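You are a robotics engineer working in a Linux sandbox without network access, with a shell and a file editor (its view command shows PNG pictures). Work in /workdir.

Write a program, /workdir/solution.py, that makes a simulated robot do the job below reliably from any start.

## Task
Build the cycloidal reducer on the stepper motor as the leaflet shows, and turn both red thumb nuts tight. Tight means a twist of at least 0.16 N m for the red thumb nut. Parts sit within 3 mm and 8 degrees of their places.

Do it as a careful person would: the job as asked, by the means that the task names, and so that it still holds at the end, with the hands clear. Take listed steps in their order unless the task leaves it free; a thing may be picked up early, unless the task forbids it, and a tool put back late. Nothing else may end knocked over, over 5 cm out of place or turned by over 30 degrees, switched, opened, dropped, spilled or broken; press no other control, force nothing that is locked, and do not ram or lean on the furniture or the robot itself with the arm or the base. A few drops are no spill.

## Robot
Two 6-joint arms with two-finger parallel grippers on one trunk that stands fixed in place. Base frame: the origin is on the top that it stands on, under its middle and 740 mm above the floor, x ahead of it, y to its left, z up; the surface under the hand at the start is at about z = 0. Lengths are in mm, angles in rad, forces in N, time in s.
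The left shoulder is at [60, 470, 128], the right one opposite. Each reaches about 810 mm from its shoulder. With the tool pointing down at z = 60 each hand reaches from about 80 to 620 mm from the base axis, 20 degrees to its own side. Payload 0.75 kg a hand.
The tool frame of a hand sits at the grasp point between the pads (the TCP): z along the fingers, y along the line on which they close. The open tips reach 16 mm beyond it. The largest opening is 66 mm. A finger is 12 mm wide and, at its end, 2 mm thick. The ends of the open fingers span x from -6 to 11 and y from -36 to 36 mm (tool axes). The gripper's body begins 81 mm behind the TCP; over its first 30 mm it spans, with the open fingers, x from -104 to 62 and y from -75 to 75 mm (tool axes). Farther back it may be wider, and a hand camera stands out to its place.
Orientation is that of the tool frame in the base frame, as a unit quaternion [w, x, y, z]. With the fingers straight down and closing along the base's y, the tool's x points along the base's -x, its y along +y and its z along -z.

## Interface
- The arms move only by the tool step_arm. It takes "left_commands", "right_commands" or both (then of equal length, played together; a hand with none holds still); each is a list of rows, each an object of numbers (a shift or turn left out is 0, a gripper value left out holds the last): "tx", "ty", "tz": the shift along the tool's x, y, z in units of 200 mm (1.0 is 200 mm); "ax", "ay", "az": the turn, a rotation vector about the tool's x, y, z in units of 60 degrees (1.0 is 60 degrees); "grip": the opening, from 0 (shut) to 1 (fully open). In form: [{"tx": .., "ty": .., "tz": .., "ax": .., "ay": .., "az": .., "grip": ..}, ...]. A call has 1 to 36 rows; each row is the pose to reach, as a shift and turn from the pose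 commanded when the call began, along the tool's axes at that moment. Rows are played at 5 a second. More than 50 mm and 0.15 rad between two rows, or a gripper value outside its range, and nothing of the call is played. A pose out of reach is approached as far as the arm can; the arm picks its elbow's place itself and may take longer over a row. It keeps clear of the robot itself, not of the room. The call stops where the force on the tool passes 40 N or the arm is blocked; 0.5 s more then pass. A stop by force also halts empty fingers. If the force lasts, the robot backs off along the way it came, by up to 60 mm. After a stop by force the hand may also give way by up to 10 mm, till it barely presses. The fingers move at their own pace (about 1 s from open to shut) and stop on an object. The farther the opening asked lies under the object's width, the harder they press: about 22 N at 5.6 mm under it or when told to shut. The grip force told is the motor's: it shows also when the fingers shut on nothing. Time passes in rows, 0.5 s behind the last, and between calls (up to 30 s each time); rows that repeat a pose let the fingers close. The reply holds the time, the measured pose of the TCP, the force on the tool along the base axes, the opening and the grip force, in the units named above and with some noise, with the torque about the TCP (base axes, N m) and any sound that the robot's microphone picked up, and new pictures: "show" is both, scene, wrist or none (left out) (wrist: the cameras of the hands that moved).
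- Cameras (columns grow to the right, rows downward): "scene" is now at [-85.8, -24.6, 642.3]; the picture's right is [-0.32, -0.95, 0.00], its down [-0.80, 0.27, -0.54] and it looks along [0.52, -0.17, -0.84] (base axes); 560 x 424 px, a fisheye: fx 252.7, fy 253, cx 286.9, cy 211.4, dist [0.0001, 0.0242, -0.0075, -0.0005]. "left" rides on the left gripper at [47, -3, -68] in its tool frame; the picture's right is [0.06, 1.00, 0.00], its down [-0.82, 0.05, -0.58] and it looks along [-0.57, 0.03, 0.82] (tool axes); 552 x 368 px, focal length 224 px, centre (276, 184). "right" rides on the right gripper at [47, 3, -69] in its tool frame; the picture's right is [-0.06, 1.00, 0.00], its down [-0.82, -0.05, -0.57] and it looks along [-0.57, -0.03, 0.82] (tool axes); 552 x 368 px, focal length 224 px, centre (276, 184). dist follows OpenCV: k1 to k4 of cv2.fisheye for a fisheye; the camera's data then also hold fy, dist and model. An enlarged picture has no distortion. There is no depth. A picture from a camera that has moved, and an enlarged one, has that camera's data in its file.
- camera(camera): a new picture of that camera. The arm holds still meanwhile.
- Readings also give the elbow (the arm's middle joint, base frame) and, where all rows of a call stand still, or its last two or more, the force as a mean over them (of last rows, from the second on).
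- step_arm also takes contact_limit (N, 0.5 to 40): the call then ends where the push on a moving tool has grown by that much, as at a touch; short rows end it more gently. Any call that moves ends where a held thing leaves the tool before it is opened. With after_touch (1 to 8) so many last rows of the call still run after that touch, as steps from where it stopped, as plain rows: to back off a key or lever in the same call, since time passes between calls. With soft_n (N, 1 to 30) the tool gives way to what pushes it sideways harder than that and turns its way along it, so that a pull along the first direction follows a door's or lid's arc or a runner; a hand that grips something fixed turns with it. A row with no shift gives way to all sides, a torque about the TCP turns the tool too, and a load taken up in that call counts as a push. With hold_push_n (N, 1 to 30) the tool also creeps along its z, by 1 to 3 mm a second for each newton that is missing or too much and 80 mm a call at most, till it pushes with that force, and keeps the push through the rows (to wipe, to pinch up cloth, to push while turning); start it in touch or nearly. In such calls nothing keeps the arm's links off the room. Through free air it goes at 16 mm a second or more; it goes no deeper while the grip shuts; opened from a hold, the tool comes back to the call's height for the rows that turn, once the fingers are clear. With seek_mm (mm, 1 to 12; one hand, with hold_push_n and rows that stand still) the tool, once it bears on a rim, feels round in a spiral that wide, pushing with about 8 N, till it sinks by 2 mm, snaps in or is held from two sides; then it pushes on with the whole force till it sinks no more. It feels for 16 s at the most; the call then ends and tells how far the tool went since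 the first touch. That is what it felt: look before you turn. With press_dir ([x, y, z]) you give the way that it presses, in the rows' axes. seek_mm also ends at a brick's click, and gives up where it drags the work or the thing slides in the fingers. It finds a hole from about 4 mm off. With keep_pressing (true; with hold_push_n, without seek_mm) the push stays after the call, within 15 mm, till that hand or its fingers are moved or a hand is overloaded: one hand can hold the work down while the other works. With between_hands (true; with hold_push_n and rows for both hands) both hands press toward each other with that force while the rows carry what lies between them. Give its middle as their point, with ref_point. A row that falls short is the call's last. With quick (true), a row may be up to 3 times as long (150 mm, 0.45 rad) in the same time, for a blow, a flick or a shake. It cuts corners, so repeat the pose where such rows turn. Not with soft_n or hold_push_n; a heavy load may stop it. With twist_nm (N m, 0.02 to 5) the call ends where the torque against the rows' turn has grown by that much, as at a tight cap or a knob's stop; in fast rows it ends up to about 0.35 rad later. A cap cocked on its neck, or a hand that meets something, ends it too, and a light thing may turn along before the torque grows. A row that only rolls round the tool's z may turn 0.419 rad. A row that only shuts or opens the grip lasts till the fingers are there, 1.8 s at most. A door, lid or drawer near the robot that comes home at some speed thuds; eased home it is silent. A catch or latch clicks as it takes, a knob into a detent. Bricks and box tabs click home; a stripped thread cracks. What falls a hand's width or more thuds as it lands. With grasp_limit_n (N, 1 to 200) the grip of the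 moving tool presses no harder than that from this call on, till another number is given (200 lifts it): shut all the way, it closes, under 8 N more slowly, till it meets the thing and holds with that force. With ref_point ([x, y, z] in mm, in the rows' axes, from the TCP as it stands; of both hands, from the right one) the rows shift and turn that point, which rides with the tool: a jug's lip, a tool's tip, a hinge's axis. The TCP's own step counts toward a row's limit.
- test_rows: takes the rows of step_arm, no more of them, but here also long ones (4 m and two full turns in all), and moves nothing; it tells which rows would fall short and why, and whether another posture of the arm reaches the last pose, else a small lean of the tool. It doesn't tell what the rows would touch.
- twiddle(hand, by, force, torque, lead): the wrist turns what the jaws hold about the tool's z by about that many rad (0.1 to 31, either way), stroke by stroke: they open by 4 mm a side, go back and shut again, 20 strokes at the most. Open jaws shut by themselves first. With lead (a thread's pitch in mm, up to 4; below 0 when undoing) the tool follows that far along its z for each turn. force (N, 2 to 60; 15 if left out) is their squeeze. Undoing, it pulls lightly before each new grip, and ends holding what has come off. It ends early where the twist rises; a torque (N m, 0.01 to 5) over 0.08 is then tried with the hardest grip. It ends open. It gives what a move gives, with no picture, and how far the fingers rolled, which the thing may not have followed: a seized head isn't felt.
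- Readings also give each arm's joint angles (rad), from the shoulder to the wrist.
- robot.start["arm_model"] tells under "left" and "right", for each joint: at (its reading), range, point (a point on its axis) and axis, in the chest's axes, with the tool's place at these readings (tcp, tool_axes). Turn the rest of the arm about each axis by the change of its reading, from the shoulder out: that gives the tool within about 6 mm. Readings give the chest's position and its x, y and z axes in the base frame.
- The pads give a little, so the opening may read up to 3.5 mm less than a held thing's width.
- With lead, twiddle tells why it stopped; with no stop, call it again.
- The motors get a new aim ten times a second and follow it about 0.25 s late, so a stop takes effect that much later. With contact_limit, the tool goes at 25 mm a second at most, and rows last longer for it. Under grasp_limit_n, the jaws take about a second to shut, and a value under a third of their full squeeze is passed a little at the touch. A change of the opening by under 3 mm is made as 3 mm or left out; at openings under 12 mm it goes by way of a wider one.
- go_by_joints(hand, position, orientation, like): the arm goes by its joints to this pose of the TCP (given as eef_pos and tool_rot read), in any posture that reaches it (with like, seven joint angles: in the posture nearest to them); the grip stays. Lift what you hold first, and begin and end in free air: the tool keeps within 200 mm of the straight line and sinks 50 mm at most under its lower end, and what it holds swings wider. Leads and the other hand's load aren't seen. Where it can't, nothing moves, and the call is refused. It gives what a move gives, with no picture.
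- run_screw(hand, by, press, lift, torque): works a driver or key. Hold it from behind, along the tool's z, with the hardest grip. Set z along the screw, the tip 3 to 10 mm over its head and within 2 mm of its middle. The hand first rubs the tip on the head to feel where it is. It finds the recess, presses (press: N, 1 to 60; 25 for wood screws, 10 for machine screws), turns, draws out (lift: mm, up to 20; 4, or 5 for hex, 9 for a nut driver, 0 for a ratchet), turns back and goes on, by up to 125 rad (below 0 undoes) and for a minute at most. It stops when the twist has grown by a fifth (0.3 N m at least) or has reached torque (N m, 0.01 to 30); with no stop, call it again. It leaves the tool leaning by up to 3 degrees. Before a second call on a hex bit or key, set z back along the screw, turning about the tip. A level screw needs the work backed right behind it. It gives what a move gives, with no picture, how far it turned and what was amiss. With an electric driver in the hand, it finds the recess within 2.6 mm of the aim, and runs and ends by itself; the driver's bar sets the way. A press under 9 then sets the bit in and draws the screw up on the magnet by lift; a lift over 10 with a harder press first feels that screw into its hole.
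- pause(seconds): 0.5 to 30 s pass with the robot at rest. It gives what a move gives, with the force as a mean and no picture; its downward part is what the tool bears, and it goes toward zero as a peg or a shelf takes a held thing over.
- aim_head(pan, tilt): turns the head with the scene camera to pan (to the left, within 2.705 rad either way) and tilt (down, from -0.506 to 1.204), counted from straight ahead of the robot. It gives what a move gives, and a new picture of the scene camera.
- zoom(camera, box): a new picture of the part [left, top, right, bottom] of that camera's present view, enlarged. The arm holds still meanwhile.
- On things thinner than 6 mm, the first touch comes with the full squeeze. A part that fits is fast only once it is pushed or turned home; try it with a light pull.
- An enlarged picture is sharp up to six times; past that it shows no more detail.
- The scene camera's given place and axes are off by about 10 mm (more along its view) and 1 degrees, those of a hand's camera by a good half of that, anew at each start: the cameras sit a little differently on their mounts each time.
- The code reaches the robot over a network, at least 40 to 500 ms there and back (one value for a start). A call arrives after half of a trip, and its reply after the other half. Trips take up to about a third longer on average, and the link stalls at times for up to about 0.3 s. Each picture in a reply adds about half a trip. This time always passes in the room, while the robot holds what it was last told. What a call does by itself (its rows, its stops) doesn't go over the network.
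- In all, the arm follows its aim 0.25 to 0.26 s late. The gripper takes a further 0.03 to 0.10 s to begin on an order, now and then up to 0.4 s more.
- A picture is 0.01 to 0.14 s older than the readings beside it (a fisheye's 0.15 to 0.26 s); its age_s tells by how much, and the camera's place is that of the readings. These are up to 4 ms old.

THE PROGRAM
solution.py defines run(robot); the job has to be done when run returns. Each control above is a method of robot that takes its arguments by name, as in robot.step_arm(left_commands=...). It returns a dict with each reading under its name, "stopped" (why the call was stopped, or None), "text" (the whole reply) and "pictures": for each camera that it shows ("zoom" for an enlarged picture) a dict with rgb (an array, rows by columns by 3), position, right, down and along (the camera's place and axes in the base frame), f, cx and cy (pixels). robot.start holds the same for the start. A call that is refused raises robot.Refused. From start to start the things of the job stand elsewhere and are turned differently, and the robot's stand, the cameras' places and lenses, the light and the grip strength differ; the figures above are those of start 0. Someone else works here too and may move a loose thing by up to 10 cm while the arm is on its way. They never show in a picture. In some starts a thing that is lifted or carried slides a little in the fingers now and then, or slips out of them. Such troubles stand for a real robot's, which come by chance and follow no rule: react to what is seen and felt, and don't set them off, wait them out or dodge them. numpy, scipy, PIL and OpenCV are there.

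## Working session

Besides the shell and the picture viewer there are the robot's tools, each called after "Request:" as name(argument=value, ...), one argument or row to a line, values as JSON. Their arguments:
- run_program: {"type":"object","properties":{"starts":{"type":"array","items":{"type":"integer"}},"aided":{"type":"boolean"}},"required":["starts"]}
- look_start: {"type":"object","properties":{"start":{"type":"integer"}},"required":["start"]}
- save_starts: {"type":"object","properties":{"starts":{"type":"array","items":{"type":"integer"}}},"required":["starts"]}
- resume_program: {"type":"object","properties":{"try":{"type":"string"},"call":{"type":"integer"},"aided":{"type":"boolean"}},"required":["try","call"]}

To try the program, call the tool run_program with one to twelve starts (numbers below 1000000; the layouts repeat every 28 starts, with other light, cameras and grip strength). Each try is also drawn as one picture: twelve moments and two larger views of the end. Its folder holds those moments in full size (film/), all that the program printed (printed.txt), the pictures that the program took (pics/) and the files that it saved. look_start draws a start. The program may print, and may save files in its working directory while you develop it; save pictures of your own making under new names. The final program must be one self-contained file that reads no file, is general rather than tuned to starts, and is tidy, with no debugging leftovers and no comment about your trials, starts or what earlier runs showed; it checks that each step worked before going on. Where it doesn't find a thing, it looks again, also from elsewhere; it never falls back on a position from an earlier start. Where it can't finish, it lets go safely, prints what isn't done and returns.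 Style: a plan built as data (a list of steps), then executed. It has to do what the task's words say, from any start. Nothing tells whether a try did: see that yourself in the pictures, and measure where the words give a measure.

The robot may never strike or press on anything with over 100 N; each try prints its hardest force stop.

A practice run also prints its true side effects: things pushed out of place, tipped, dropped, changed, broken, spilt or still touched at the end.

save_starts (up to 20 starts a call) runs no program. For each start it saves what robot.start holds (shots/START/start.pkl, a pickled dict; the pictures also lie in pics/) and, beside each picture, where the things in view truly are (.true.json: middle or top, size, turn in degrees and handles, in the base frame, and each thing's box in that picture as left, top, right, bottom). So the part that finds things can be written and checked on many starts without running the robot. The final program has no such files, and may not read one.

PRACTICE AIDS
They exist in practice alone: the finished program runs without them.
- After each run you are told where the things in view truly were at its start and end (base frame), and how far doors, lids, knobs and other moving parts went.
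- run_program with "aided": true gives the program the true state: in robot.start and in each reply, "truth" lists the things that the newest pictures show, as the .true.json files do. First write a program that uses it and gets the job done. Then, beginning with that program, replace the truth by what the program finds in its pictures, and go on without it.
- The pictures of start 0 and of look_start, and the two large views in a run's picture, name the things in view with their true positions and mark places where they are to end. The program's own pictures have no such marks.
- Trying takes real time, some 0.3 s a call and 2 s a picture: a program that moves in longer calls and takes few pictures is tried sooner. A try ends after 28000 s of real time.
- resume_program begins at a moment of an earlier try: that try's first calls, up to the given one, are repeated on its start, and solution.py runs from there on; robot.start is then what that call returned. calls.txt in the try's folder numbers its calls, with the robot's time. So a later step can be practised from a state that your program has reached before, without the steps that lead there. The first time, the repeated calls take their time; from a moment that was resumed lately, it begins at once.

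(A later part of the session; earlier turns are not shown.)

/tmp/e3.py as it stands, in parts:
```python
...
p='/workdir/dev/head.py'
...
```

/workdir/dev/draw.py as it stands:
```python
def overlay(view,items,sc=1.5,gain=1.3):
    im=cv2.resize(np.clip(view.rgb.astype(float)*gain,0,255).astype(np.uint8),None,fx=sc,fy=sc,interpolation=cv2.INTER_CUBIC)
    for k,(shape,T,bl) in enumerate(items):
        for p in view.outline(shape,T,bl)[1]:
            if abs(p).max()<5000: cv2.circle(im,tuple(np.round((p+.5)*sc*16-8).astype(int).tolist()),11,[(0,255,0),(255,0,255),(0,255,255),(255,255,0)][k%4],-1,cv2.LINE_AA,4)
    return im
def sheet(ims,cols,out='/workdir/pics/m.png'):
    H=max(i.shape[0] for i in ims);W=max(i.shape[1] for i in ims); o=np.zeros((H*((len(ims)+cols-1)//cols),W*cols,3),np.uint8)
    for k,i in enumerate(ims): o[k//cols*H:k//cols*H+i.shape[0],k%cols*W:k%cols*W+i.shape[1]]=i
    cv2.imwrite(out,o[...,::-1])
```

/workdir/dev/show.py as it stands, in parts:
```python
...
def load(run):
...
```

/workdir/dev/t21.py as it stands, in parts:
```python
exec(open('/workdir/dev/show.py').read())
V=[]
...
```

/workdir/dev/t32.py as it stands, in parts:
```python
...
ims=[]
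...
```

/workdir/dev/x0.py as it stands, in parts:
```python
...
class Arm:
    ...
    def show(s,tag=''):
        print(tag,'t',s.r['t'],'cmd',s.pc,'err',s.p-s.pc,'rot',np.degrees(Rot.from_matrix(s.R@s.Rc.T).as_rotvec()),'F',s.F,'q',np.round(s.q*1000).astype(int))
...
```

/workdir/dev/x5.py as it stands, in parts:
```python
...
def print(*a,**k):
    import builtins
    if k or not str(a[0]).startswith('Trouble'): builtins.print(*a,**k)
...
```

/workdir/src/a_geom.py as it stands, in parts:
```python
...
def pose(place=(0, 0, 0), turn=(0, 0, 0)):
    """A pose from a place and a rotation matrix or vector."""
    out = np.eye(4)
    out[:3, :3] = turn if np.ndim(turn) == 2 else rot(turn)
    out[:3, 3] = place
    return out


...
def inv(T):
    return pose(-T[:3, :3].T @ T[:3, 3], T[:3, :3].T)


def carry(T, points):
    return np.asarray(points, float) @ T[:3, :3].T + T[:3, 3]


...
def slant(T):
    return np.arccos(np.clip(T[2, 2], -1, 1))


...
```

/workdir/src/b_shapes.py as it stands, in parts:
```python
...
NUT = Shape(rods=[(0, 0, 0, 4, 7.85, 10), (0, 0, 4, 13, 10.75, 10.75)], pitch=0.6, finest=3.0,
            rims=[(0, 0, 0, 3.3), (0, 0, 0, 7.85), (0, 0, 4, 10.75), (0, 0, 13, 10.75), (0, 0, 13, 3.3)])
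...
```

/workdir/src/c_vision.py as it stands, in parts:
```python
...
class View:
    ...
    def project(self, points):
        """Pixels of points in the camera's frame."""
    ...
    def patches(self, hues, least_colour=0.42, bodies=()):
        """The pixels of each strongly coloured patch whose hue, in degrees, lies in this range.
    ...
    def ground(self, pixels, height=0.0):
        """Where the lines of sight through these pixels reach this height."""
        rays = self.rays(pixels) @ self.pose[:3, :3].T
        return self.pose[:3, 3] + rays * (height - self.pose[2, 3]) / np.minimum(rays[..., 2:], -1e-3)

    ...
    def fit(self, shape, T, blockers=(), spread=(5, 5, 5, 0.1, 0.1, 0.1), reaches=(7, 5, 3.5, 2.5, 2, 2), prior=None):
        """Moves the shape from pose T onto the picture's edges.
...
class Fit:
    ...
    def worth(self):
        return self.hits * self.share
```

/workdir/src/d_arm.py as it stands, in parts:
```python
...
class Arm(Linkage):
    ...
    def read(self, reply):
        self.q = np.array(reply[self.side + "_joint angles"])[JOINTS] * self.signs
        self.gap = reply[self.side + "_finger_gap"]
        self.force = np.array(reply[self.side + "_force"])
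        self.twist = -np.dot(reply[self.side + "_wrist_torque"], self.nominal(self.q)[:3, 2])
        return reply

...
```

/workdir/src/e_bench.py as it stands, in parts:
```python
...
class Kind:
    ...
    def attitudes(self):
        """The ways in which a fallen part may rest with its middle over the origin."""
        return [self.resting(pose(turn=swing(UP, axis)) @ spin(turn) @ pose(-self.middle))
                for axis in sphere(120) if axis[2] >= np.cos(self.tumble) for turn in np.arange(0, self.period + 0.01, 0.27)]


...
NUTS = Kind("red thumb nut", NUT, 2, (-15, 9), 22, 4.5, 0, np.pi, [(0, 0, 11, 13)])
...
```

Request:
run_program(
  starts=[38,39,40,41],
  aided=true,
)

```text
start 38: the program ran to its end; ended at 1880 s after 1017 calls; force stops 0; side effects: none; picture: runs/035_start38/film.png
truly, at the start (base frame, mm): roller middle [228.0, 186.0, 8.0], turned -85.0 degrees; roller middle [423.0, 38.0, 8.0], turned 167.0 degrees; roller middle [403.0, 144.0, 8.0], turned -92.0 degrees; roller middle [286.0, 298.0, 8.0], turned 6.0 degrees; roller middle [223.0, 223.0, 8.0], turned 29.0 degrees; roller middle [390.0, 54.0, 8.0], turned 14.0 degrees; lobed disc middle [300.0, 121.0, 10.0], turned 3.0 degrees; output flange middle [152.0, -42.0, 24.0], turned -155.0 degrees; cover middle [373.0, -112.0, 8.0], turned 171.0 degrees; red thumb nut middle [393.0, -24.0, 7.0], turned -11.0 degrees; red thumb nut middle [286.0, -349.0, 7.0], turned -86.0 degrees; leaflet middle [568.0, 52.0, 133.0], turned -89.0 degrees; brass thumb nut middle [265.0, 375.0, 7.0], turned 90.0 degrees; brass thumb nut middle [205.0, 375.0, 7.0], turned 90.0 degrees; toothed rack middle [270.0, 476.0, 16.0], turned 86.0 degrees; cover plate middle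 [355.0, 475.0, 9.0], turned -2.0 degrees
truly, at the end (base frame, mm): roller middle [246.0, 4.0, 68.0], turned 140.0 degrees; roller middle [246.0, 37.0, 68.0], turned 54.0 degrees; roller middle [304.0, 50.0, 68.0], turned -21.0 degrees; roller middle [272.0, -17.0, 68.0], turned -144.0 degrees; roller middle [271.0, 58.0, 68.0], turned 112.0 degrees; roller middle [303.0, -10.0, 68.0], turned 114.0 degrees; roller middle [318.0, 20.0, 68.0], turned 49.0 degrees; lobed disc middle [283.0, 20.0, 70.0], turned 60.0 degrees; output flange middle [280.0, 20.0, 87.0], turned -61.0 degrees; cover middle [280.0, 20.0, 94.0], turned 89.0 degrees; red thumb nut middle [280.0, -36.0, 97.0], turned -44.0 degrees; red thumb nut middle [280.0, 76.0, 97.0], turned -124.0 degrees; brass thumb nut middle [265.0, 375.0, 7.0], turned 90.0 degrees; toothed rack middle [270.0, 476.0, 16.0], turned 86.0 degrees; brass thumb nut middle [205.0, 375.0, 7.0], turned 90.0 degrees; cover plate middle [355.0, 475.0, 9.0], turned -2.0 degrees
The reducer is built, and both nuts are tight.

start 39: the program ran to its end; ended at 1322 s after 866 calls; force stops 0; side effects: none; picture: runs/035_start39/film.png
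truly, at the start (base frame, mm): roller middle [435.0, -126.0, 8.0], turned -37.0 degrees; roller middle [326.0, 225.0, 8.0], turned -51.0 degrees; roller middle [244.0, 121.0, 8.0], turned -7.0 degrees; roller middle [293.0, 87.0, 8.0], turned 103.0 degrees; roller middle [237.0, 174.0, 8.0], turned -27.0 degrees; lobed disc middle [420.0, 194.0, 10.0], turned 150.0 degrees; output flange middle [434.0, 9.0, 24.0], turned -8.0 degrees; cover middle [361.0, -179.0, 8.0], turned 92.0 degrees; red thumb nut middle [476.0, -312.0, 7.0], turned 86.0 degrees; red thumb nut middle [431.0, -67.0, 7.0], turned 116.0 degrees; leaflet middle [601.0, -61.0, 133.0], turned -88.0 degrees; brass thumb nut middle [315.0, 325.0, 7.0], turned 90.0 degrees; brass thumb nut middle [255.0, 325.0, 7.0], turned 90.0 degrees; toothed rack middle [320.0, 426.0, 16.0], turned 86.0 degrees; toothed rack middle [244.0, 425.0, 16.0], turned -87.0 degrees; cover plate middle [405.0, 425.0, 9.0], turned -2.0 degrees
truly, at the end (base frame, mm): roller middle [296.0, -13.0, 68.0], turned 67.0 degrees; roller middle [368.0, -30.0, 68.0], turned -81.0 degrees; roller middle [321.0, -67.0, 68.0], turned 86.0 degrees; roller middle [321.0, 7.0, 68.0], turned 54.0 degrees; roller middle [354.0, -60.0, 68.0], turned -157.0 degrees; roller middle [354.0, 0.0, 68.0], turned -5.0 degrees; lobed disc middle [333.0, -30.0, 70.0], turned -60.0 degrees; output flange middle [330.0, -30.0, 87.0], turned 60.0 degrees; cover middle [330.0, -29.0, 94.0], turned 90.0 degrees; red thumb nut middle [330.0, -86.0, 97.0], turned -95.0 degrees; red thumb nut middle [330.0, 26.0, 97.0], turned -94.0 degrees; toothed rack middle [320.0, 426.0, 16.0], turned 86.0 degrees; toothed rack middle [244.0, 425.0, 16.0], turned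 -87.0 degrees; brass thumb nut middle [315.0, 325.0, 7.0], turned 90.0 degrees; brass thumb nut middle [255.0, 325.0, 7.0], turned 90.0 degrees; cover plate middle [405.0, 425.0, 9.0], turned -2.0 degrees
The reducer is built, and both nuts are tight.

start 40: the program ran to its end; ended at 900 s after 688 calls; force stops 1, the hardest at 43 N; side effects: none; picture: runs/035_start40/film.png
truly, at the start (base frame, mm): roller middle [434.0, -19.0, 8.0], turned -155.0 degrees; roller middle [377.0, 144.0, 8.0], turned 67.0 degrees; roller middle [250.0, 22.0, 8.0], turned 162.0 degrees; roller middle [303.0, 159.0, 8.0], turned -136.0 degrees; roller middle [291.0, 214.0, 8.0], turned -130.0 degrees; roller middle [364.0, 104.0, 8.0], turned -81.0 degrees; lobed disc middle [360.0, 251.0, 10.0], turned -5.0 degrees; output flange middle [387.0, -88.0, 24.0], turned 168.0 degrees; cover middle [212.0, -281.0, 8.0], turned -71.0 degrees; red thumb nut middle [243.0, -68.0, 7.0], turned 93.0 degrees; red thumb nut middle [177.0, -159.0, 7.0], turned 122.0 degrees; leaflet middle [562.0, 83.0, 133.0], turned -91.0 degrees; brass thumb nut middle [255.0, 375.0, 7.0], turned 90.0 degrees; brass thumb nut middle [315.0, 375.0, 7.0], turned 90.0 degrees
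truly, at the end (base frame, mm): roller middle [354.0, -10.0, 68.0], turned 6.0 degrees; roller middle [322.0, -17.0, 68.0], turned -2.0 degrees; roller middle [295.0, 4.0, 68.0], turned 61.0 degrees; roller middle [368.0, 20.0, 68.0], turned -115.0 degrees; roller middle [296.0, 37.0, 68.0], turned -160.0 degrees; lobed disc middle [333.0, 20.0, 70.0], turned 59.0 degrees; output flange middle [174.0, 3.0, 24.0], turned -60.0 degrees; cover middle [174.0, 4.0, 30.0], turned -26.0 degrees; red thumb nut middle [250.0, -72.0, 7.0], turned 83.0 degrees; red thumb nut middle [308.0, -107.0, 7.0], turned -62.0 degrees; brass thumb nut middle [255.0, 375.0, 7.0], turned 90.0 degrees; brass thumb nut middle [315.0, 375.0, 7.0], turned 90.0 degrees; toothed rack middle [321.0, 475.0, 16.0], turned 86.0 degrees; toothed rack middle [245.0, 474.0, 16.0], turned -87.0 degrees; cover plate middle [405.0, 475.0, 9.0], turned -2.0 degrees; leaflet middle [594.0, 640.0, 133.0], turned -90.0 degrees
Not done: lay the cover over the flange and the studs.
Not done: start both red thumb nuts on the studs.
Not done: turn both red thumb nuts tight.

start 41: the program ran to its end; ended at 1010 s after 573 calls; force stops 1, the hardest at 42 N; side effects: cy nut0 is still touched; picture: runs/035_start41/film.png
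truly, at the start (base frame, mm): roller middle [402.0, -70.0, 8.0], turned 139.0 degrees; roller middle [389.0, 82.0, 8.0], turned -117.0 degrees; roller middle [417.0, 193.0, 8.0], turned 136.0 degrees; lobed disc middle [283.0, 214.0, 10.0], turned -158.0 degrees; output flange middle [263.0, -291.0, 24.0], turned -178.0 degrees; cover middle [368.0, -189.0, 8.0], turned -91.0 degrees; red thumb nut middle [123.0, 34.0, 7.0], turned -129.0 degrees; red thumb nut middle [120.0, -286.0, 7.0], turned 180.0 degrees; leaflet middle [545.0, -49.0, 133.0], turned -94.0 degrees; brass thumb nut middle [265.0, 375.0, 7.0], turned 90.0 degrees; brass thumb nut middle [205.0, 375.0, 7.0], turned 90.0 degrees; toothed rack middle [271.0, 475.0, 16.0], turned 86.0 degrees; cover plate middle [355.0, 475.0, 9.0], turned -2.0 degrees
truly, at the end (base frame, mm): roller middle [246.0, 36.0, 68.0], turned -156.0 degrees; roller middle [318.0, 20.0, 68.0], turned -127.0 degrees; roller middle [271.0, -17.0, 68.0], turned -135.0 degrees; roller middle [271.0, 58.0, 68.0], turned 7.0 degrees; roller middle [304.0, -10.0, 68.0], turned 23.0 degrees; roller middle [246.0, 4.0, 68.0], turned 152.0 degrees; roller middle [304.0, 50.0, 68.0], turned 23.0 degrees; lobed disc middle [283.0, 21.0, 70.0], turned -120.0 degrees; output flange middle [280.0, 20.0, 87.0], turned 60.0 degrees; cover middle [280.0, 20.0, 94.0], turned -90.0 degrees; red thumb nut middle [163.0, 21.0, 135.0], turned 174.0 degrees; red thumb nut middle [120.0, -286.0, 7.0], turned 180.0 degrees; toothed rack middle [271.0, 475.0, 16.0], turned 86.0 degrees; brass thumb nut middle [265.0, 375.0, 7.0], turned 90.0 degrees; brass thumb nut middle [205.0, 375.0, 7.0], turned 90.0 degrees; toothed rack middle [195.0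, 474.0, 16.0], turned -87.0 degrees
Not done: start both red thumb nuts on the studs.
Not done: turn both red thumb nuts tight.
```

```bash
cd /workdir; for s in 38 39 40 41; do echo == $s; grep -E "DROP|TROUBLE|STOPPED|found|madeout|relay|fallen| down " runs/035_start$s/log.txt | sed 's/F \[.*//; s/sd \[.*//' | cut -c1-170 | head -60; done
```

```text
== 38
[88] TROUBLE the roller is not where it was
[97] l madeout 0.93 212 f1341 d [-0. -0.  0.] [ 0. -0.  0.] 
[97] l found roller [180.27 304.55   8.25] slant 1 
[183] l relay roller [ 31.17 276.38] -1.5708 -0.3 [204. -84.] 0.0 
[203] l down [-0.31 -0.67  0.1 ] 0.0 
[237] l relay roller [180.36 304.55] -1.0472 -0.15 [204. -84.] 0.0 
[256] l down [-0.07  1.33 -0.  ] 0.0 
[305] DROP lobed disc [270.9   25.58 103.7 ] motor [270.1   26.49]
[306] TROUBLE the left arm was stopped on its way
[317] l madeout 0.92 416 f360 d [-0.  0.  0.] [-0.  0. -0.] 
[317] l found lobed disc [266.34  27.58  88.48] slant 2 
[317] l relay lobed disc [266.71  27.46] -1.1842 0.0 [144. 120.] 0 
[320] l fallen 0.85 369 f442 d [ 0.27 -0.14 -0.33] [ 0.79  0.31 -0.15] 
[323] l fallen 0.86 340 f379 d [-1.01  0.02  0.91] [-0.09 -0.01 -0.27] 
[332] TROUBLE the lobed disc cannot be made out in the left hand
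[340] l down [0.4  0.77 1.27] 0.0 
[350] l madeout 0.96 440 f541 d [-0.  0.  0.] [0. 0. 0.] 
[350] l found lobed disc [142.94 121.68   8.33] slant 0 
[458] DROP red thumb nut [268.77 -32.2   89.05] motor [270.1   26.49]
[459] TROUBLE the right arm was stopped on its way
[465] r down [-0.38 -0.25 -1.24] 0.0 
[484] DROP red thumb nut [310.46 -20.69 115.23] motor [270.1   26.49]
[485] TROUBLE the right arm was stopped on its way
[495] r madeout 0.96 222 f741 d [ 0.  0. -0.] [-0.  0.  0.] 
[495] r found red thumb nut [377.32 -54.52   5.77] slant 1 
== 39
[60] TROUBLE the roller is not where it was
[68] l madeout 0.92 210 f1341 d [ 0. -0. -0.] [-0. -0. -0.] 
[68] l found roller [230.71 228.85   7.37] slant 1 
[157] l relay roller [180.99 178.52] -1.0472 0.0 [192.   0.] 0.0 
[176] l down [ 0.78  1.2  -0.13] 0.0 
[209] l relay roller [226.88 127.21] 0.0 0.0 [192.   0.] 0.0 
[228] l down [-0.23  0.15 -0.11] 0.0 
[262] l relay roller [275.53  92.88] -1.0472 0.0 [192.   0.] 0.0 
[286] l down [-0.31  1.63  0.21] 0.0 
[318] l relay lobed disc [399.32 198.19] -0.9163 0.0 [180.  48.] 0.0 
[332] DROP lobed disc [178.73  46.77  16.59] motor [313.   -23.98]
[333] TROUBLE the left arm was stopped on its way
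[344] l madeout 0.99 457 f560 d [0. 0. 0.] [ 0. -0.  0.] 
[344] l found lobed disc [178.53  45.9    8.39] slant 0 
[377] l relay output flange [413.    13.93] -0.9163 0.15 [180.   0.] 0.0 
[401] l down [-0.11 -0.26 -0.27] 0.0 
[500] r relay red thumb nut [414.03 -62.13] 2.3562 0.15 [192.   0.] 0.0 
[518] r down [ 2.59  0.46 -1.25] 0.0 
[770] TROUBLE the left hand does not settle round the nut
== 40
[45] DROP roller [376.9   28.39  81.69] motor [337.17  26.66]
[46] TROUBLE the left arm was stopped on its way
[56] l madeout 0.89 204 f1326 d [ 0. -0.  0.] [ 0. -0. -0.] 
[56] l found roller [451.41  68.31  10.19] slant 90 
[56] l relay roller [459.28  66.87] 2.9615 0.0 [192.   0.] 1.57 
[59] l fallen 0.77 176 f1209 d [-3.78 -2.07 -2.7 ] [-0.67 -0.07  6.21] 
[65] l fallen 0.82 187 f963 d [-1.26  0.95 -0.19] [ 0.96  1.1  -2.88] 
[79] l down [ 0.52 -0.56  1.16] 1.56999999999843 
[86] r madeout 0.82 189 f1326 d [ 0. -0.  0.] [-0.  0.  0.] 
[86] r found roller [182.61   0.4    6.73] slant 88 
[86] r relay roller [190.35   2.39] 0.2521 0.0 [192.   0.] 1.57 
[89] r fallen 0.81 185 f1246 d [2.3  1.66 0.34] [ 0.61 -2.68  5.81] 
[93] r fallen 0.86 196 f1054 d [-1.07  0.48 -0.87] [ 0.3   0.12 -5.56] 
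[105] r down [ 0.7  -0.11  1.37] 1.56999999999843 
[112] l madeout 0.86 198 f1326 d [0. 0. 0.] [0. 0. 0.] 
[112] l found roller [201.43  -1.48  11.5 ] slant 90 
[112] l relay roller [193.45  -1.94] -3.0845 0.0 [192.   0.] 1.57 
[115] l fallen 0.78 177 f1142 d [ 3.96 -2.98 -0.82] [ 0.19 -0.21  6.86] 
[118] l fallen 0.78 178 f956 d [-0.35 -0.04  0.1 ] [0.05 0.64 4.36] 
[129] l down [-0.68 -0.7  -0.62] 1.5699999999984302 
[136] r madeout 0.75 171 f1341 d [0. 0. 0.] [0. 0. 0.] 
[136] r found roller [198.86   5.85  10.61] slant 81 
[136] l relay roller [191.44   3.16] -2.7932 0.3 [192.   0.] 0.45 
[141] l fallen 0.55 125 f956 d [ 3.23 -2.93 -0.44] [ 1.58  3.11 -1.81] 
[144] l fallen 0.93 212 f884 d [ 0.07 -0.17 -0.45] [-0.91  7.28 -4.19] 
[154] l down [ 0.4  -0.75  1.39] 1.5699999999983676 
[159] l madeout 0.80 185 f1326 d [ 0.  0. -0.] [-0.  0. -0.] 
[159] l found roller [199.04   5.54  10.02] slant 90 
[159] l relay roller [192.34   1.17] -2.5647 0.6 [192.   0.] 0.3 
[162] l fallen 0.95 218 f856 d [ 3.98  0.53 -0.27] [-0.62  0.95  0.  ] 
[165] l fallen 0.90 205 f839 d [-0.41 -0.44  0.39] [ 0.33 -0.9   0.08] 
[176] l down [0.82 0.57 0.17] 0.2999999999996432 
[183] r madeout 0.96 219 f1341 d [ 0.  0. -0.] [ 0. -0.  0.] 
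[183] r found roller [192.71   5.69   7.86] slant 1 
[342] DROP roller [330.3   -8.9  100.18] motor [337.17  26.66]
[343] TROUBLE the left arm was stopped on its way
[353] r madeout 0.81 158 f1341 d [ 0.  0. -0.] [-0.  0. -0.] 
[353] r found roller [320.12  -4.41  68.56] slant 1 
[353] l relay roller [320.04  -4.55] -1.309 0.0 [192.   0.] 0 
[357] l fallen 0.78 173 f1142 d [ 0.01 -0.78 -1.06] [ 1.76 -0.59 -0.03] 
[361] l fallen 0.80 181 f920 d [-0.57 -0.54 -0.02] [-0.01  0.13 -0.06] 
[372] l down [ 0.48 -0.02  0.47] 0.0 
[379] r madeout 0.83 189 f1341 d [0. 0. 0.] [0. 0. 0.] 
[379] r found roller [192.34   4.5    8.37] slant 1 
[412] r relay roller [440.45 -13.68] 0.7854 0.15 [192.   0.] 0.0 
[432] r down [-0.47  0.24  0.36] 0.0 
[492] DROP lobed disc [339.91  27.75  73.23] motor [337.17  26.66]
[493] TROUBLE the left arm was stopped on its way
[503] l madeout 0.99 310 f338 d [-0.  0.  0.] [-0.  0. -0.] 
[503] l found lobed disc [339.08  26.67  68.72] slant 0 
[506] r relay output flange [389.37 -81.33] 0.9163 0.0 [192.   0.] 0.0 
[528] r down [ 0.14  0.32 -1.04] 3.332000937312528e-08 
[574] r relay cover [ 215.89 -272.6 ] 0.7132 0.0 [180.  12.] 0.0 
[593] r down [0.41 0.96 0.35] 0.0 
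[621] DROP cover [338.73  25.54  94.4 ] motor [337.17  26.66]
[622] TROUBLE the left arm was stopped on its way
[631] step_arm STOPPED: stopped in row 3 (left hand): the force on the tool passed its limit at 43 N (the readings are from after the stop); the commanded pose is now the
[631] TROUBLE the left arm was stopped on its way
[639] r relay red thumb nut [249.7  -61.81] -2.618 0.0 [336. -96.] 0.0 
[653] DROP red thumb nut [283.99 -73.55 107.91] motor [337.17  26.66]
== 41
[59] TROUBLE the roller is not where it was
[67] r madeout 0.88 202 f1341 d [-0.  0.  0.] [0. 0. 0.] 
[67] r found roller [ 151.59 -137.57    7.2 ] slant 1 
[295] DROP output flange [ 325.89 -184.18  125.56] motor [300.83   6.77]
[296] TROUBLE the right arm was stopped on its way
[305] r madeout 0.89 402 f610 d [-0. -0.  0.] [ 0. -0. -0.] 
[305] r found output flange [ 308.71 -244.84   22.47] slant 0 
[377] DROP red thumb nut [301.81  63.13 123.51] motor [300.83   6.77]
[378] TROUBLE the left arm was stopped on its way
[388] r madeout 0.49 155 f715 d [0. 0. 0.] [ 0.  0. -0.] 
[392] r madeout 0.50 156 f713 d [-0. -0.  0.] [ 0.  0. -0.] 
[406] l madeout 0.50 98 f848 d [-0.  0.  0.] [-0.  0. -0.] 
[413] r madeout 0.51 133 f613 d [0. 0. 0.] [-0. -0. -0.] 
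[428] r madeout 0.57 170 f766 d [0. 0. 0.] [-0.  0. -0.] 
[428] r found red thumb nut [ 125.49 -197.62    4.29] slant 162 
[428] TROUBLE the fallen red thumb nut cannot be picked up
[436] r madeout 0.60 139 f721 d [0. 0. 0.] [-0. -0. -0.] 
[436] r found red thumb nut [ 125.02 -199.05    9.53] slant 47 
[436] r relay red thumb nut [ 121.68 -202.39] 0.787 0.0 [180.   0.] 0 
[439] r fallen 0.58 161 f223 d [ 0.02 -3.47 -4.77] [-4.   -2.54 -0.02] 
[441] r fallen 0.61 170 f223 d [ 6.44 11.06 -0.15] [ 0.38 -0.36 -0.04] 
[445] TROUBLE the red thumb nut is not in the right hand
[455] r madeout 0.51 168 f721 d [ 0.  0. -0.] [ 0. -0. -0.] 
[459] r madeout 0.51 167 f715 d [-0.  0.  0.] [ 0. -0. -0.] 
[473] l madeout 0.46 142 f1153 d [0. 0. 0.] [0. 0. 0.] 
[477] r madeout 0.58 173 f685 d [ 0. -0.  0.] [-0. -0. -0.] 
[477] r found red thumb nut [ 151.5  -173.56    6.69] slant 150 
[477] r relay red thumb nut [ 154.47 -172.27] -2.73 -0.44999999999999996 [180.   0.] 1.57 
[480] r fallen 0.50 155 f375 d [-3.18  3.55  8.1 ] [ 4.21 -5.84  0.02] 
[482] r fallen 0.61 189 f223 d [ 3.8  -0.11 -3.42] [ 0.64  1.88 -0.17] 
[489] TROUBLE the red thumb nut is not in the right hand
[499] r madeout 0.51 160 f715 d [ 0. -0.  0.] [ 0.  0. -0.] 
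[503] r madeout 0.53 134 f705 d [ 0. -0.  0.] [0. 0. 0.] 
[507] l madeout 0.46 145 f1126 d [-0. -0.  0.] [-0.  0. -0.] 
[517] l madeout 0.55 14 f1019 d [0. 0. 0.] [ 0.  0. -0.] 
[517] l found red thumb nut [ 150.15 -163.86    6.04] slant 28 
[517] r relay red thumb nut [ 147.31 -164.84] -2.8091 0.0 [180.   0.] 0 
[522] r fallen 0.47 69 f392 d [-6.17 -1.2   3.22] [-1.51 -0.88 -0.02] 
[522] TROUBLE the red thumb nut does not lie as it seemed to
[532] r madeout 0.55 172 f717 d [ 0. -0.  0.] [-0. -0.  0.] 
[536] r madeout 0.54 175 f717 d [ 0. -0.  0.] [0. 0. 0.] 
[554] r madeout 0.55 133 f741 d [0. 0. 0.] [ 0. -0. -0.] 
[554] r found red thumb nut [ 147.63 -165.04   12.41] slant 160 
[554] r relay red thumb nut [ 145.41 -164.82] 3.0453 0.75 [180.   0.] 1.57 
[557] r fallen 0.56 160 f223 d [-2.03 -3.12 -2.46] [-0.31  1.88 -0.1 ] 
[559] r fallen 0.53 150 f223 d [1.85 3.46 0.38] [ 2.78 -2.08  0.  ] 
[568] step_arm STOPPED: stopped in row 7 (right hand): the force on the tool passed its limit at 42 N (the readings are from after the stop); the commanded pose is now th
[568] TROUBLE the right arm was stopped on its way
[570] TROUBLE the right hand finds no clear way
```

```bash
cd /workdir; cat dev/show.py dev/lib.py; sed -n '/^\[621\] DROP/,$p' runs/035_start40/log.txt | sed 's/sd \[[^]]*\]//' | cut -c1-230 | head -70
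```

```text
exec(open('/workdir/dev/lib.py').read())
def load(run):
    F,LOG=pickle.load(open(glob.glob('/workdir/runs/%03d_*/log.pkl'%int(run))[0] if str(run).isdigit() else '/workdir/runs/%s/log.pkl'%run,'rb'))
    for f in F:
        f['view']=View(f['pic']); f['view'].pose=f['pose']; bl=[]
        for b,B,m in f['blockers']:
            if not isinstance(b,str): h=Hull.__new__(Hull); h.planes=b; b=h
            else: b=globals()[b]
            bl.append((b,B,m))
        f['bl']=bl; f['S']=globals()[f['shape']]
    return F,LOG
if __name__=='__main__' and len(sys.argv)>2 and sys.argv[0].endswith('show.py'):
    F,LOG=load(sys.argv[1]); ims=[]
    for a in sys.argv[2:]:
        for f in F:
            if str(f['n'])==a.rstrip('r'):
                im=overlay(f['view'],[] if a.endswith('r') else [(f['S'],f['T'],f['bl'])],1,1.5); cv2.putText(im,'%d %s'%(f['n'],f['tag']),(4,16),0,.55,(255,255,0),1); ims.append(im)
    sheet(ims,3 if len(ims)>4 else 2)
import glob,pickle,sys,json,time
for _f in sorted(glob.glob('/workdir/src/*.py')): exec(compile(open(_f).read(),_f,'exec'))
np.set_printoptions(precision=2,suppress=True,linewidth=200)
exec(open('/workdir/dev/draw.py').read())
def loadpic(path):
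    d=json.load(open(path[:-4]+'.json')); d['rgb']=cv2.imread(path)[...,::-1].copy(); return d
[621] DROP cover [338.73  25.54  94.4 ] motor [337.17  26.66]
[622] TROUBLE the left arm was stopped on its way
[631] step_arm STOPPED: stopped in row 3 (left hand): the force on the tool passed its limit at 43 N (the readings are from after the stop); the commanded pose is now the measured one
[631] step_arm TEXT stopped in row 3 (left hand): the force on the tool passed its limit at 43 N (the readings are from after the stop); the commanded pose is now the measured one
[631] TROUBLE the left arm was stopped on its way
[639] parts out?(189,10) red(183,-153) red(249,-61) cov(185,11)
[639] world cov(174,4,30/0) lob(333,20,70/0) out(174,3,24/0) red(177,-159,7/0) red(243,-68,7/0) rol(295,4,68/0) rol(296,37,68/0) rol(321,57,68/0) rol(322,-17,68/0) rol(354,-10,68/0) rol(354,50,68/180) rol(368,20,68/0)
[639] CHECKPOINT 9
[639] r relay red thumb nut [249.7  -61.81] -2.618 0.0 [336. -96.] 0.0 F [5.  1.2 3.2] gap 52.3
[642] r part 0.99 225 f223 d [-1.03  2.54 -1.24] [ 0.01 -0.01  0.  ]  
[643] r part 0.99 225 f382 d [-0.24 -0.18 -0.7 ] [ 0.08 -0.   -0.  ]  
[646] r part 0.97 222 f223 d [ 0.04 -0.35 -0.17] [-0.01  0.04 -0.  ]  
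[646] r part 0.97 223 f223 d [-0.26 -0.16 -0.6 ] [-0.01  0.04 -0.  ]  
[650] r grasp [ 1.78  0.   21.16] F [-1.1 -0.8  4.6] gap 19.9
[652] r load 0.89 153 f223 d [-0.08 -0.16 -0.23] [-0.76 -0.11  0.  ]  in-hand [ 1.63  0.1  21.39] axis [ 0.55 -0.76] 
[653] step_arm TEXT heard: thud
[653] DROP red thumb nut [283.99 -73.55 107.91] motor [337.17  26.66]
[654] TROUBLE the right arm was stopped on its way
[662] parts out?(189,10) red(183,-153) red?(257,-66) cov(185,11)
[662] world cov(174,4,30/0) lob(333,20,70/0) out(174,3,24/0) red(177,-159,7/0) red(250,-72,7/0) rol(295,4,68/0) rol(296,37,68/0) rol(321,57,68/0) rol(322,-17,68/0) rol(354,-10,68/0) rol(354,50,68/180) rol(368,20,68/0)
[662] CHECKPOINT 9
[662] r relay red thumb nut [ 183.57 -153.33] -1.5708 0.0 [336. -96.] 0.0 F [5.8 1.2 3.1] gap 8.0
[664] r part 0.98 224 f223 d [-1.18  3.52 -0.11] [0.02 0.02 0.  ]  
[665] r part 1.00 227 f396 d [0.03 0.26 0.69] [ 0.02 -0.05 -0.  ]  
[667] r part 0.98 224 f223 d [ 0.37 -0.1  -1.03] [ 0.05  0.05 -0.  ]  
[667] r part 0.98 224 f223 d [-0.01 -0.32 -0.63] [ 0.05  0.05 -0.  ]  
[670] r grasp [ 2.37  0.01 20.12] F [2.  5.7 0.7] gap 20.6
[672] r load 0.98 173 f223 d [-0.1  -0.47 -0.33] [-0.27  0.88  0.  ]  in-hand [ 1.9  -0.1  20.45] axis [0.07 0.77] 
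[674] DROP red thumb nut [331.12 -97.89  14.47] motor [337.17  26.66]
[675] TROUBLE the right arm was stopped on its way
[682] parts out?(189,10) red?(314,-101) red?(257,-66) cov(185,11)
[682] world cov(174,4,30/0) lob(333,20,70/0) out(174,3,24/0) red(250,-72,7/0) red(308,-107,7/0) rol(295,4,68/0) rol(296,37,68/0) rol(321,57,68/0) rol(322,-17,68/0) rol(354,-10,68/0) rol(354,50,68/180) rol(368,20,68/0)
[682] CHECKPOINT 9
[682] TROUBLE no cover can be reached
[685] parts out?(189,10) red?(257,-66) red?(315,-101) cov(185,11)
[685] world cov(174,4,30/0) lob(333,20,70/0) out(174,3,24/0) red(250,-72,7/0) red(308,-107,7/0) rol(295,4,68/0) rol(296,37,68/0) rol(321,57,68/0) rol(322,-17,68/0) rol(354,-10,68/0) rol(354,50,68/180) rol(368,20,68/0)
[685] CHECKPOINT 9
[685] TROUBLE no cover can be reached
[688] parts out?(189,10) red?(257,-66) red?(314,-101) cov(185,11)
[688] world cov(174,4,30/0) lob(333,20,70/0) out(174,3,24/0) red(250,-72,7/0) red(308,-107,7/0) rol(295,4,68/0) rol(296,37,68/0) rol(321,57,68/0) rol(322,-17,68/0) rol(354,-10,68/0) rol(354,50,68/180) rol(368,20,68/0)
[688] CHECKPOINT 9
[688] TROUBLE no cover can be reached
```

```bash
cd /workdir; grep -E "world|parts" runs/035_start41/log.txt | tail -12 | sed 's/rol([^)]*)//g' | cut -c1-200; sed -n '/^\[554\]/,$p' runs/035_start41/log.txt | sed 's/sd \[[^]]*\]//' | cut -c1-250 | head -40
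```

```text
[432] parts red(139,-299) red?(127,-199)
[432] world cov(280,20,94/0) lob(283,21,70/0) out(280,20,87/0) red(106,-186,10/90) red(120,-286,7/0)       
[436] world cov(280,20,94/0) lob(283,21,70/0) out(280,20,87/0) red(106,-186,10/90) red(120,-286,7/0)       
[451] parts red(139,-299) red?(151,-176)
[451] world cov(280,20,94/0) lob(283,21,70/0) out(280,20,87/0) red(120,-286,7/0) red(130,-162,10/90)       
[477] world cov(280,20,94/0) lob(283,21,70/0) out(280,20,87/0) red(120,-286,7/0) red(130,-162,10/90)      
[496] parts red(139,-299) red?(147,-166)
[496] world cov(280,20,94/0) lob(283,21,70/0) out(280,20,87/0) red(120,-286,7/0) red(126,-152,10/90)       
[517] world cov(280,20,94/0) lob(283,21,70/0) out(280,20,87/0) red(120,-286,7/0) red(126,-152,10/90)       
[528] parts red(139,-299) red?(147,-166)
[528] world cov(280,20,94/0) lob(283,21,70/0) out(280,20,87/0) red(120,-286,7/0) red(126,-152,10/90)       
[554] world cov(280,20,94/0) lob(283,21,70/0) out(280,20,87/0) red(120,-286,7/0) red(126,-152,10/90)       
[554] r madeout 0.55 133 f741 d [0. 0. 0.] [ 0. -0. -0.]  
[554] r found red thumb nut [ 147.63 -165.04   12.41] slant 160 F [-0.6 -9.4 -1.7] gap 65.8
[554] world cov(280,20,94/0) lob(283,21,70/0) out(280,20,87/0) red(120,-286,7/0) red(126,-152,10/90) rol(246,4,68/0) rol(246,36,68/0) rol(271,-17,68/0) rol(271,58,68/0) rol(304,-10,68/0) rol(304,50,68/0) rol(318,20,68/0)
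[554] r relay red thumb nut [ 145.41 -164.82] 3.0453 0.75 [180.   0.] 1.57 F [-0.6 -9.4 -1.7] gap 65.8
[557] r fallen 0.56 160 f223 d [-2.03 -3.12 -2.46] [-0.31  1.88 -0.1 ]  
[559] r fallen 0.53 150 f223 d [1.85 3.46 0.38] [ 2.78 -2.08  0.  ]  
[562] r grasp [-6.24 -0.03  8.9 ] F [-1.6 -2.8  1.7] gap 21.4
[564] r load 0.44 98 f223 d [ 0.47  1.41 -0.17] [-0.64  2.02 -0.  ]  in-hand [-7.01 -0.31 10.15] axis [51.24  1.81] 
[564] r load 0.72 157 f223 d [1.16 2.77 0.  ] [-0.04 -0.19  0.  ]  in-hand [-13.71   4.05  10.34] axis [45.27 -1.78] 
[567] r load 0.49 117 f223 d [-0.22  3.83  2.88] [ 0.23 -0.75 -0.  ]  in-hand [-13.46   1.89  14.62] axis [45.6  -2.32] 
[567] r load 0.53 132 f223 d [-0.47 -1.12 -0.52] [-0.06 -0.38 -0.  ]  in-hand [-0.41  0.81  1.86] axis [29.81 -2.49] 
[568] step_arm STOPPED: stopped in row 7 (right hand): the force on the tool passed its limit at 42 N (the readings are from after the stop); the commanded pose is now the measured one
[568] step_arm TEXT stopped in row 7 (right hand): the force on the tool passed its limit at 42 N (the readings are from after the stop); the commanded pose is now the measured one
[568] TROUBLE the right arm was stopped on its way
[570] TROUBLE the right hand finds no clear way
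```

```bash
cd /workdir; python3 dev/show.py 035_start41 388r 428r 436r 428 436 477; cat dev/draw.py
```

```text
def overlay(view,items,sc=1.5,gain=1.3):
    im=cv2.resize(np.clip(view.rgb.astype(float)*gain,0,255).astype(np.uint8),None,fx=sc,fy=sc,interpolation=cv2.INTER_CUBIC)
    for k,(shape,T,bl) in enumerate(items):
        for p in view.outline(shape,T,bl)[1]:
            if abs(p).max()<5000: cv2.circle(im,tuple(np.round((p+.5)*sc*16-8).astype(int).tolist()),11,[(0,255,0),(255,0,255),(0,255,255),(255,255,0)][k%4],-1,cv2.LINE_AA,4)
    return im
def sheet(ims,cols,out='/workdir/pics/m.png'):
    H=max(i.shape[0] for i in ims);W=max(i.shape[1] for i in ims); o=np.zeros((H*((len(ims)+cols-1)//cols),W*cols,3),np.uint8)
    for k,i in enumerate(ims): o[k//cols*H:k//cols*H+i.shape[0],k%cols*W:k%cols*W+i.shape[1]]=i
    cv2.imwrite(out,o[...,::-1])
```

View /workdir/pics/m.png

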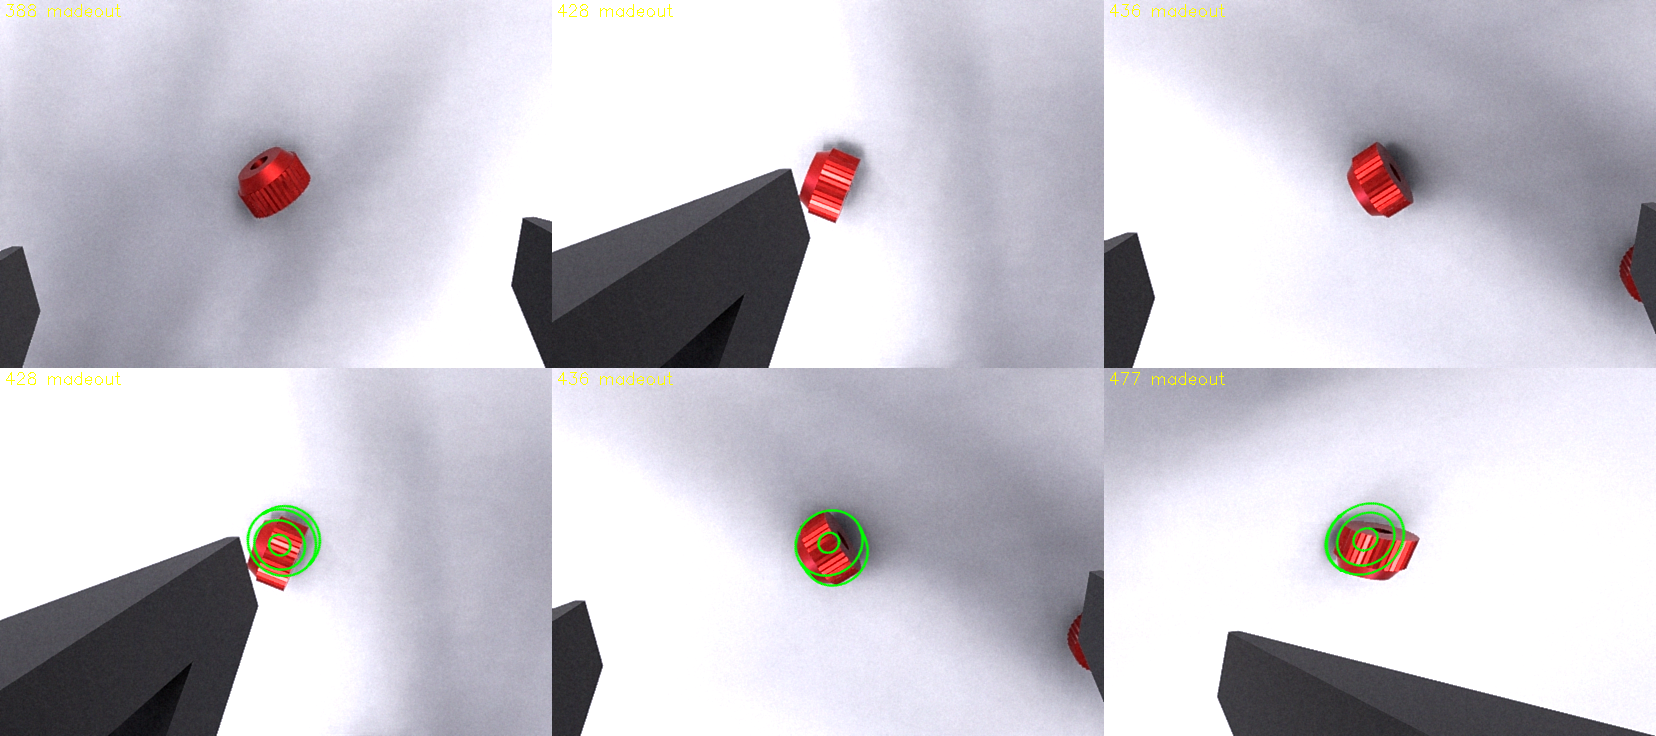

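```bash
cd /workdir; cat dev/t32.py; cat > dev/t34.py <<'EOF'
exec(open('/workdir/dev/show.py').read().split("if __name__")[0])
# make_out on logged zooms: t34.py run:calls ...
def overlap(view,shape,T,pixels):
    a,b=(cv2.convexHull(p.astype(np.float32)) for p in (view.project(carry(T,shape.corners)),pixels))
    common=cv2.intersectConvexConvex(a,b)[0]
    return common/(cv2.contourArea(a)+cv2.contourArea(b)-common)
F,LOG=load('035_start41'); ims=[]
for f in F:
    if f['tag']!='madeout' or f['shape']!='NUT': continue
    v=f['view']; kind=NUTS
    P=v.patches(kind.hues); 
    if not P: continue
    px=min(P,key=lambda p:np.linalg.norm(p-v.size/2,axis=1).mean()-np.sqrt(len(p)))
    c=cv2.moments(cv2.convexHull(px.astype(np.float32))); c=np.array([c['m10'],c['m01']])/c['m00']
    starts=[]
    for T in kind.attitudes():
        place=v.ground(c,carry(T,kind.middle)[2]); starts.append(inv(v.pose)@pose((*place[:2],0))@T)
    ov=np.array([overlap(v,NUT,T,px) for T in starts]); o=np.argsort(-ov)[:12]
    fits=[v.fit(NUT,starts[i],(),(8,8,8,.3,.3,.3),reaches=(5,4,3,2.5,2,2)) for i in o]
    print(f['n'],' '.join('%.2f>%.2f/%.2f/%d/%d'%(ov[i],overlap(v,NUT,g.T,px),g.share,g.hits,np.degrees(slant(v.pose@g.T))) for i,g in zip(o[:7],fits)))
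    g=max(fits,key=lambda g:g.worth()*overlap(v,NUT,g.T,px)**4)
    im=overlay(v,[(NUT,g.T,())],2,1.3)[228:508,400:700]; cv2.putText(im,'%d %.2f %d'%(f['n'],g.share,np.degrees(slant(v.pose@g.T))),(4,16),0,.55,(255,0,0),1); ims.append(im)
sheet(ims,6)
EOF
python3 dev/t34.py
```

```text
exec(open('/workdir/dev/lib.py').read())
ims=[]
for s in (9,3):
  for S in pickle.load(open('/workdir/runs/028_start%d/shots.pkl'%s,'rb')):
    kind=[k for k in KINDS if k.name==S['kind']][0]; t=S['truth']
    if kind in (DISCS,COVERS) and len(sys.argv)<2: continue
    v=View(S['zpic']); v.pose=S['zpose']; cam=inv(v.pose); t0=time.time()
    v0=View(S['pic']); v0.pose=S['pose']
    if kind.hues:
        ps=v0.patches(kind.hues); c=[v0.ground(p.mean(0),kind.height/2) for p in ps]; c=min(c,key=lambda c:np.linalg.norm(c-t['centre']))
    else: c=np.array(t['centre'],float)
    eye=v.pose[:3,3]; starts=[]
    for d in sphere(120)[:{ROLLERS:62,DISCS:20,COVERS:20}.get(kind,120)]:
        for turn in np.arange(0,kind.period or .1,.27):
            T=pose(turn=swing(UP,d))@spin(turn)@pose(-kind.middle); h=-carry(T,kind.shape.corners)[:,2].min()
            starts.append(cam@pose(eye+(c-eye)*(h-eye[2])/(c[2]-eye[2]))@T)
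    size=np.hypot(2*kind.radius,kind.height); bl=[(h,cam@S['tool'],1.) for h in finger_hulls(S['gap'])]
    f=v.rummage(kind.shape,starts,size,bl); T=v.pose@f.T
    print(s,kind.name[:3],'tilt',t['tilt'],'found %.0f'%np.degrees(slant(T)),'share %.2f %d'%(f.share,f.hits),carry(T,kind.middle)-t['centre'],'low %.1f'%carry(T,kind.shape.corners)[:,2].min(),'%.1fs'%(time.time()-t0))
    ims.append(cv2.resize(overlay(v,[(kind.shape,f.T,bl)],1.0),None,fx=.5,fy=.5,interpolation=cv2.INTER_AREA))
sheet(ims,6)
388 0.93>0.94/0.43/122/58 0.89>0.87/0.37/109/90 0.87>0.87/0.38/107/43 0.86>0.87/0.34/97/67 0.86>0.86/0.35/99/96 0.86>0.85/0.46/129/82 0.86>0.87/0.41/119/121
392 0.95>0.94/0.96/220/90 0.85>0.86/0.29/83/87 0.82>0.86/0.70/199/90 0.81>0.78/0.38/111/109 0.81>0.79/0.30/85/72 0.80>0.82/0.35/98/77 0.80>0.78/0.42/120/65
406 0.89>0.93/0.49/141/117 0.88>0.94/0.85/242/90 0.86>0.90/0.45/132/87 0.86>0.88/0.30/85/109 0.86>0.87/0.31/89/74 0.85>0.87/0.31/85/98 0.85>0.89/0.47/132/63
413 0.91>0.90/0.36/103/64 0.89>0.93/0.62/178/85 0.88>0.87/0.43/117/50 0.88>0.90/0.37/107/58 0.86>0.86/0.47/140/149 0.86>0.85/0.34/98/97 0.86>0.86/0.33/93/73
428 0.96>0.93/0.85/245/91 0.85>0.84/0.39/112/86 0.81>0.78/0.44/126/70 0.80>0.79/0.44/127/103 0.79>0.80/0.47/138/113 0.79>0.80/0.36/103/96 0.78>0.77/0.45/122/82
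436 0.87>0.89/0.38/107/103 0.86>0.85/0.97/276/90 0.84>0.83/0.45/129/82 0.83>0.82/0.39/112/70 0.82>0.82/0.41/117/111 0.79>0.81/0.42/120/82 0.78>0.78/0.42/119/97
455 0.88>0.86/0.56/160/107 0.83>0.84/0.45/129/85 0.83>0.90/0.50/143/93 0.82>0.84/0.44/125/84 0.80>0.80/0.39/110/79 0.79>0.80/0.36/102/96 0.79>0.76/0.40/115/73
459 0.92>0.94/0.61/173/48 0.89>0.88/0.48/141/154 0.88>0.90/0.34/101/93 0.88>0.88/0.45/128/87 0.87>0.88/0.39/107/39 0.87>0.92/0.54/156/83 0.87>0.87/0.34/96/58
473 0.91>0.92/0.35/100/62 0.89>0.89/0.45/105/68 0.89>0.90/0.54/157/85 0.88>0.92/0.36/101/74 0.87>0.89/0.40/125/138 0.87>0.88/0.30/84/87 0.87>0.89/0.39/123/112
477 0.89>0.93/0.55/159/100 0.81>0.80/0.40/113/76 0.80>0.84/0.38/110/83 0.80>0.81/0.35/100/81 0.80>0.81/0.45/129/90 0.79>0.79/0.42/120/74 0.79>0.78/0.42/119/93
499 0.90>0.95/0.96/271/90 0.89>0.94/0.56/164/131 0.88>0.88/0.44/125/47 0.88>0.89/0.37/109/86 0.87>0.80/0.51/119/42 0.87>0.83/0.44/126/107 0.87>0.86/0.39/122/163
503 0.92>0.92/0.39/112/57 0.89>0.91/0.39/110/42 0.88>0.92/0.55/160/84 0.88>0.88/0.43/132/150 0.87>0.88/0.32/99/158 0.87>0.87/0.44/125/87 0.87>0.92/0.39/109/44
507 0.87>0.91/0.68/198/90 0.85>0.83/0.53/154/87 0.81>0.85/0.40/117/99 0.80>0.82/0.31/88/83 0.80>0.81/0.33/93/76 0.78>0.77/0.36/103/96 0.76>0.78/0.37/107/69
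517 0.38>0.39/0.49/139/94 0.36>0.35/0.30/86/67 0.36>0.38/0.16/46/63 0.35>0.37/0.13/38/75 0.35>0.35/0.23/65/60 0.34>0.35/0.21/61/118 0.34>0.35/0.20/58/107
532 0.88>0.88/0.41/117/101 0.84>0.85/0.95/272/90 0.83>0.84/0.48/137/82 0.81>0.81/0.31/64/74 0.80>0.82/0.42/119/83 0.79>0.78/0.38/108/109 0.78>0.79/0.32/92/76
536 0.89>0.90/0.32/90/61 0.89>0.92/0.55/158/84 0.88>0.94/0.65/185/55 0.88>0.88/0.46/130/58 0.88>0.87/0.44/125/87 0.87>0.87/0.42/120/96 0.86>0.89/0.49/144/123
554 0.90>0.92/0.43/130/150 0.90>0.95/0.53/148/50 0.89>0.90/0.41/95/48 0.89>0.93/0.59/172/86 0.89>0.93/0.40/113/41 0.88>0.90/0.40/126/145 0.88>0.90/0.46/105/22
```

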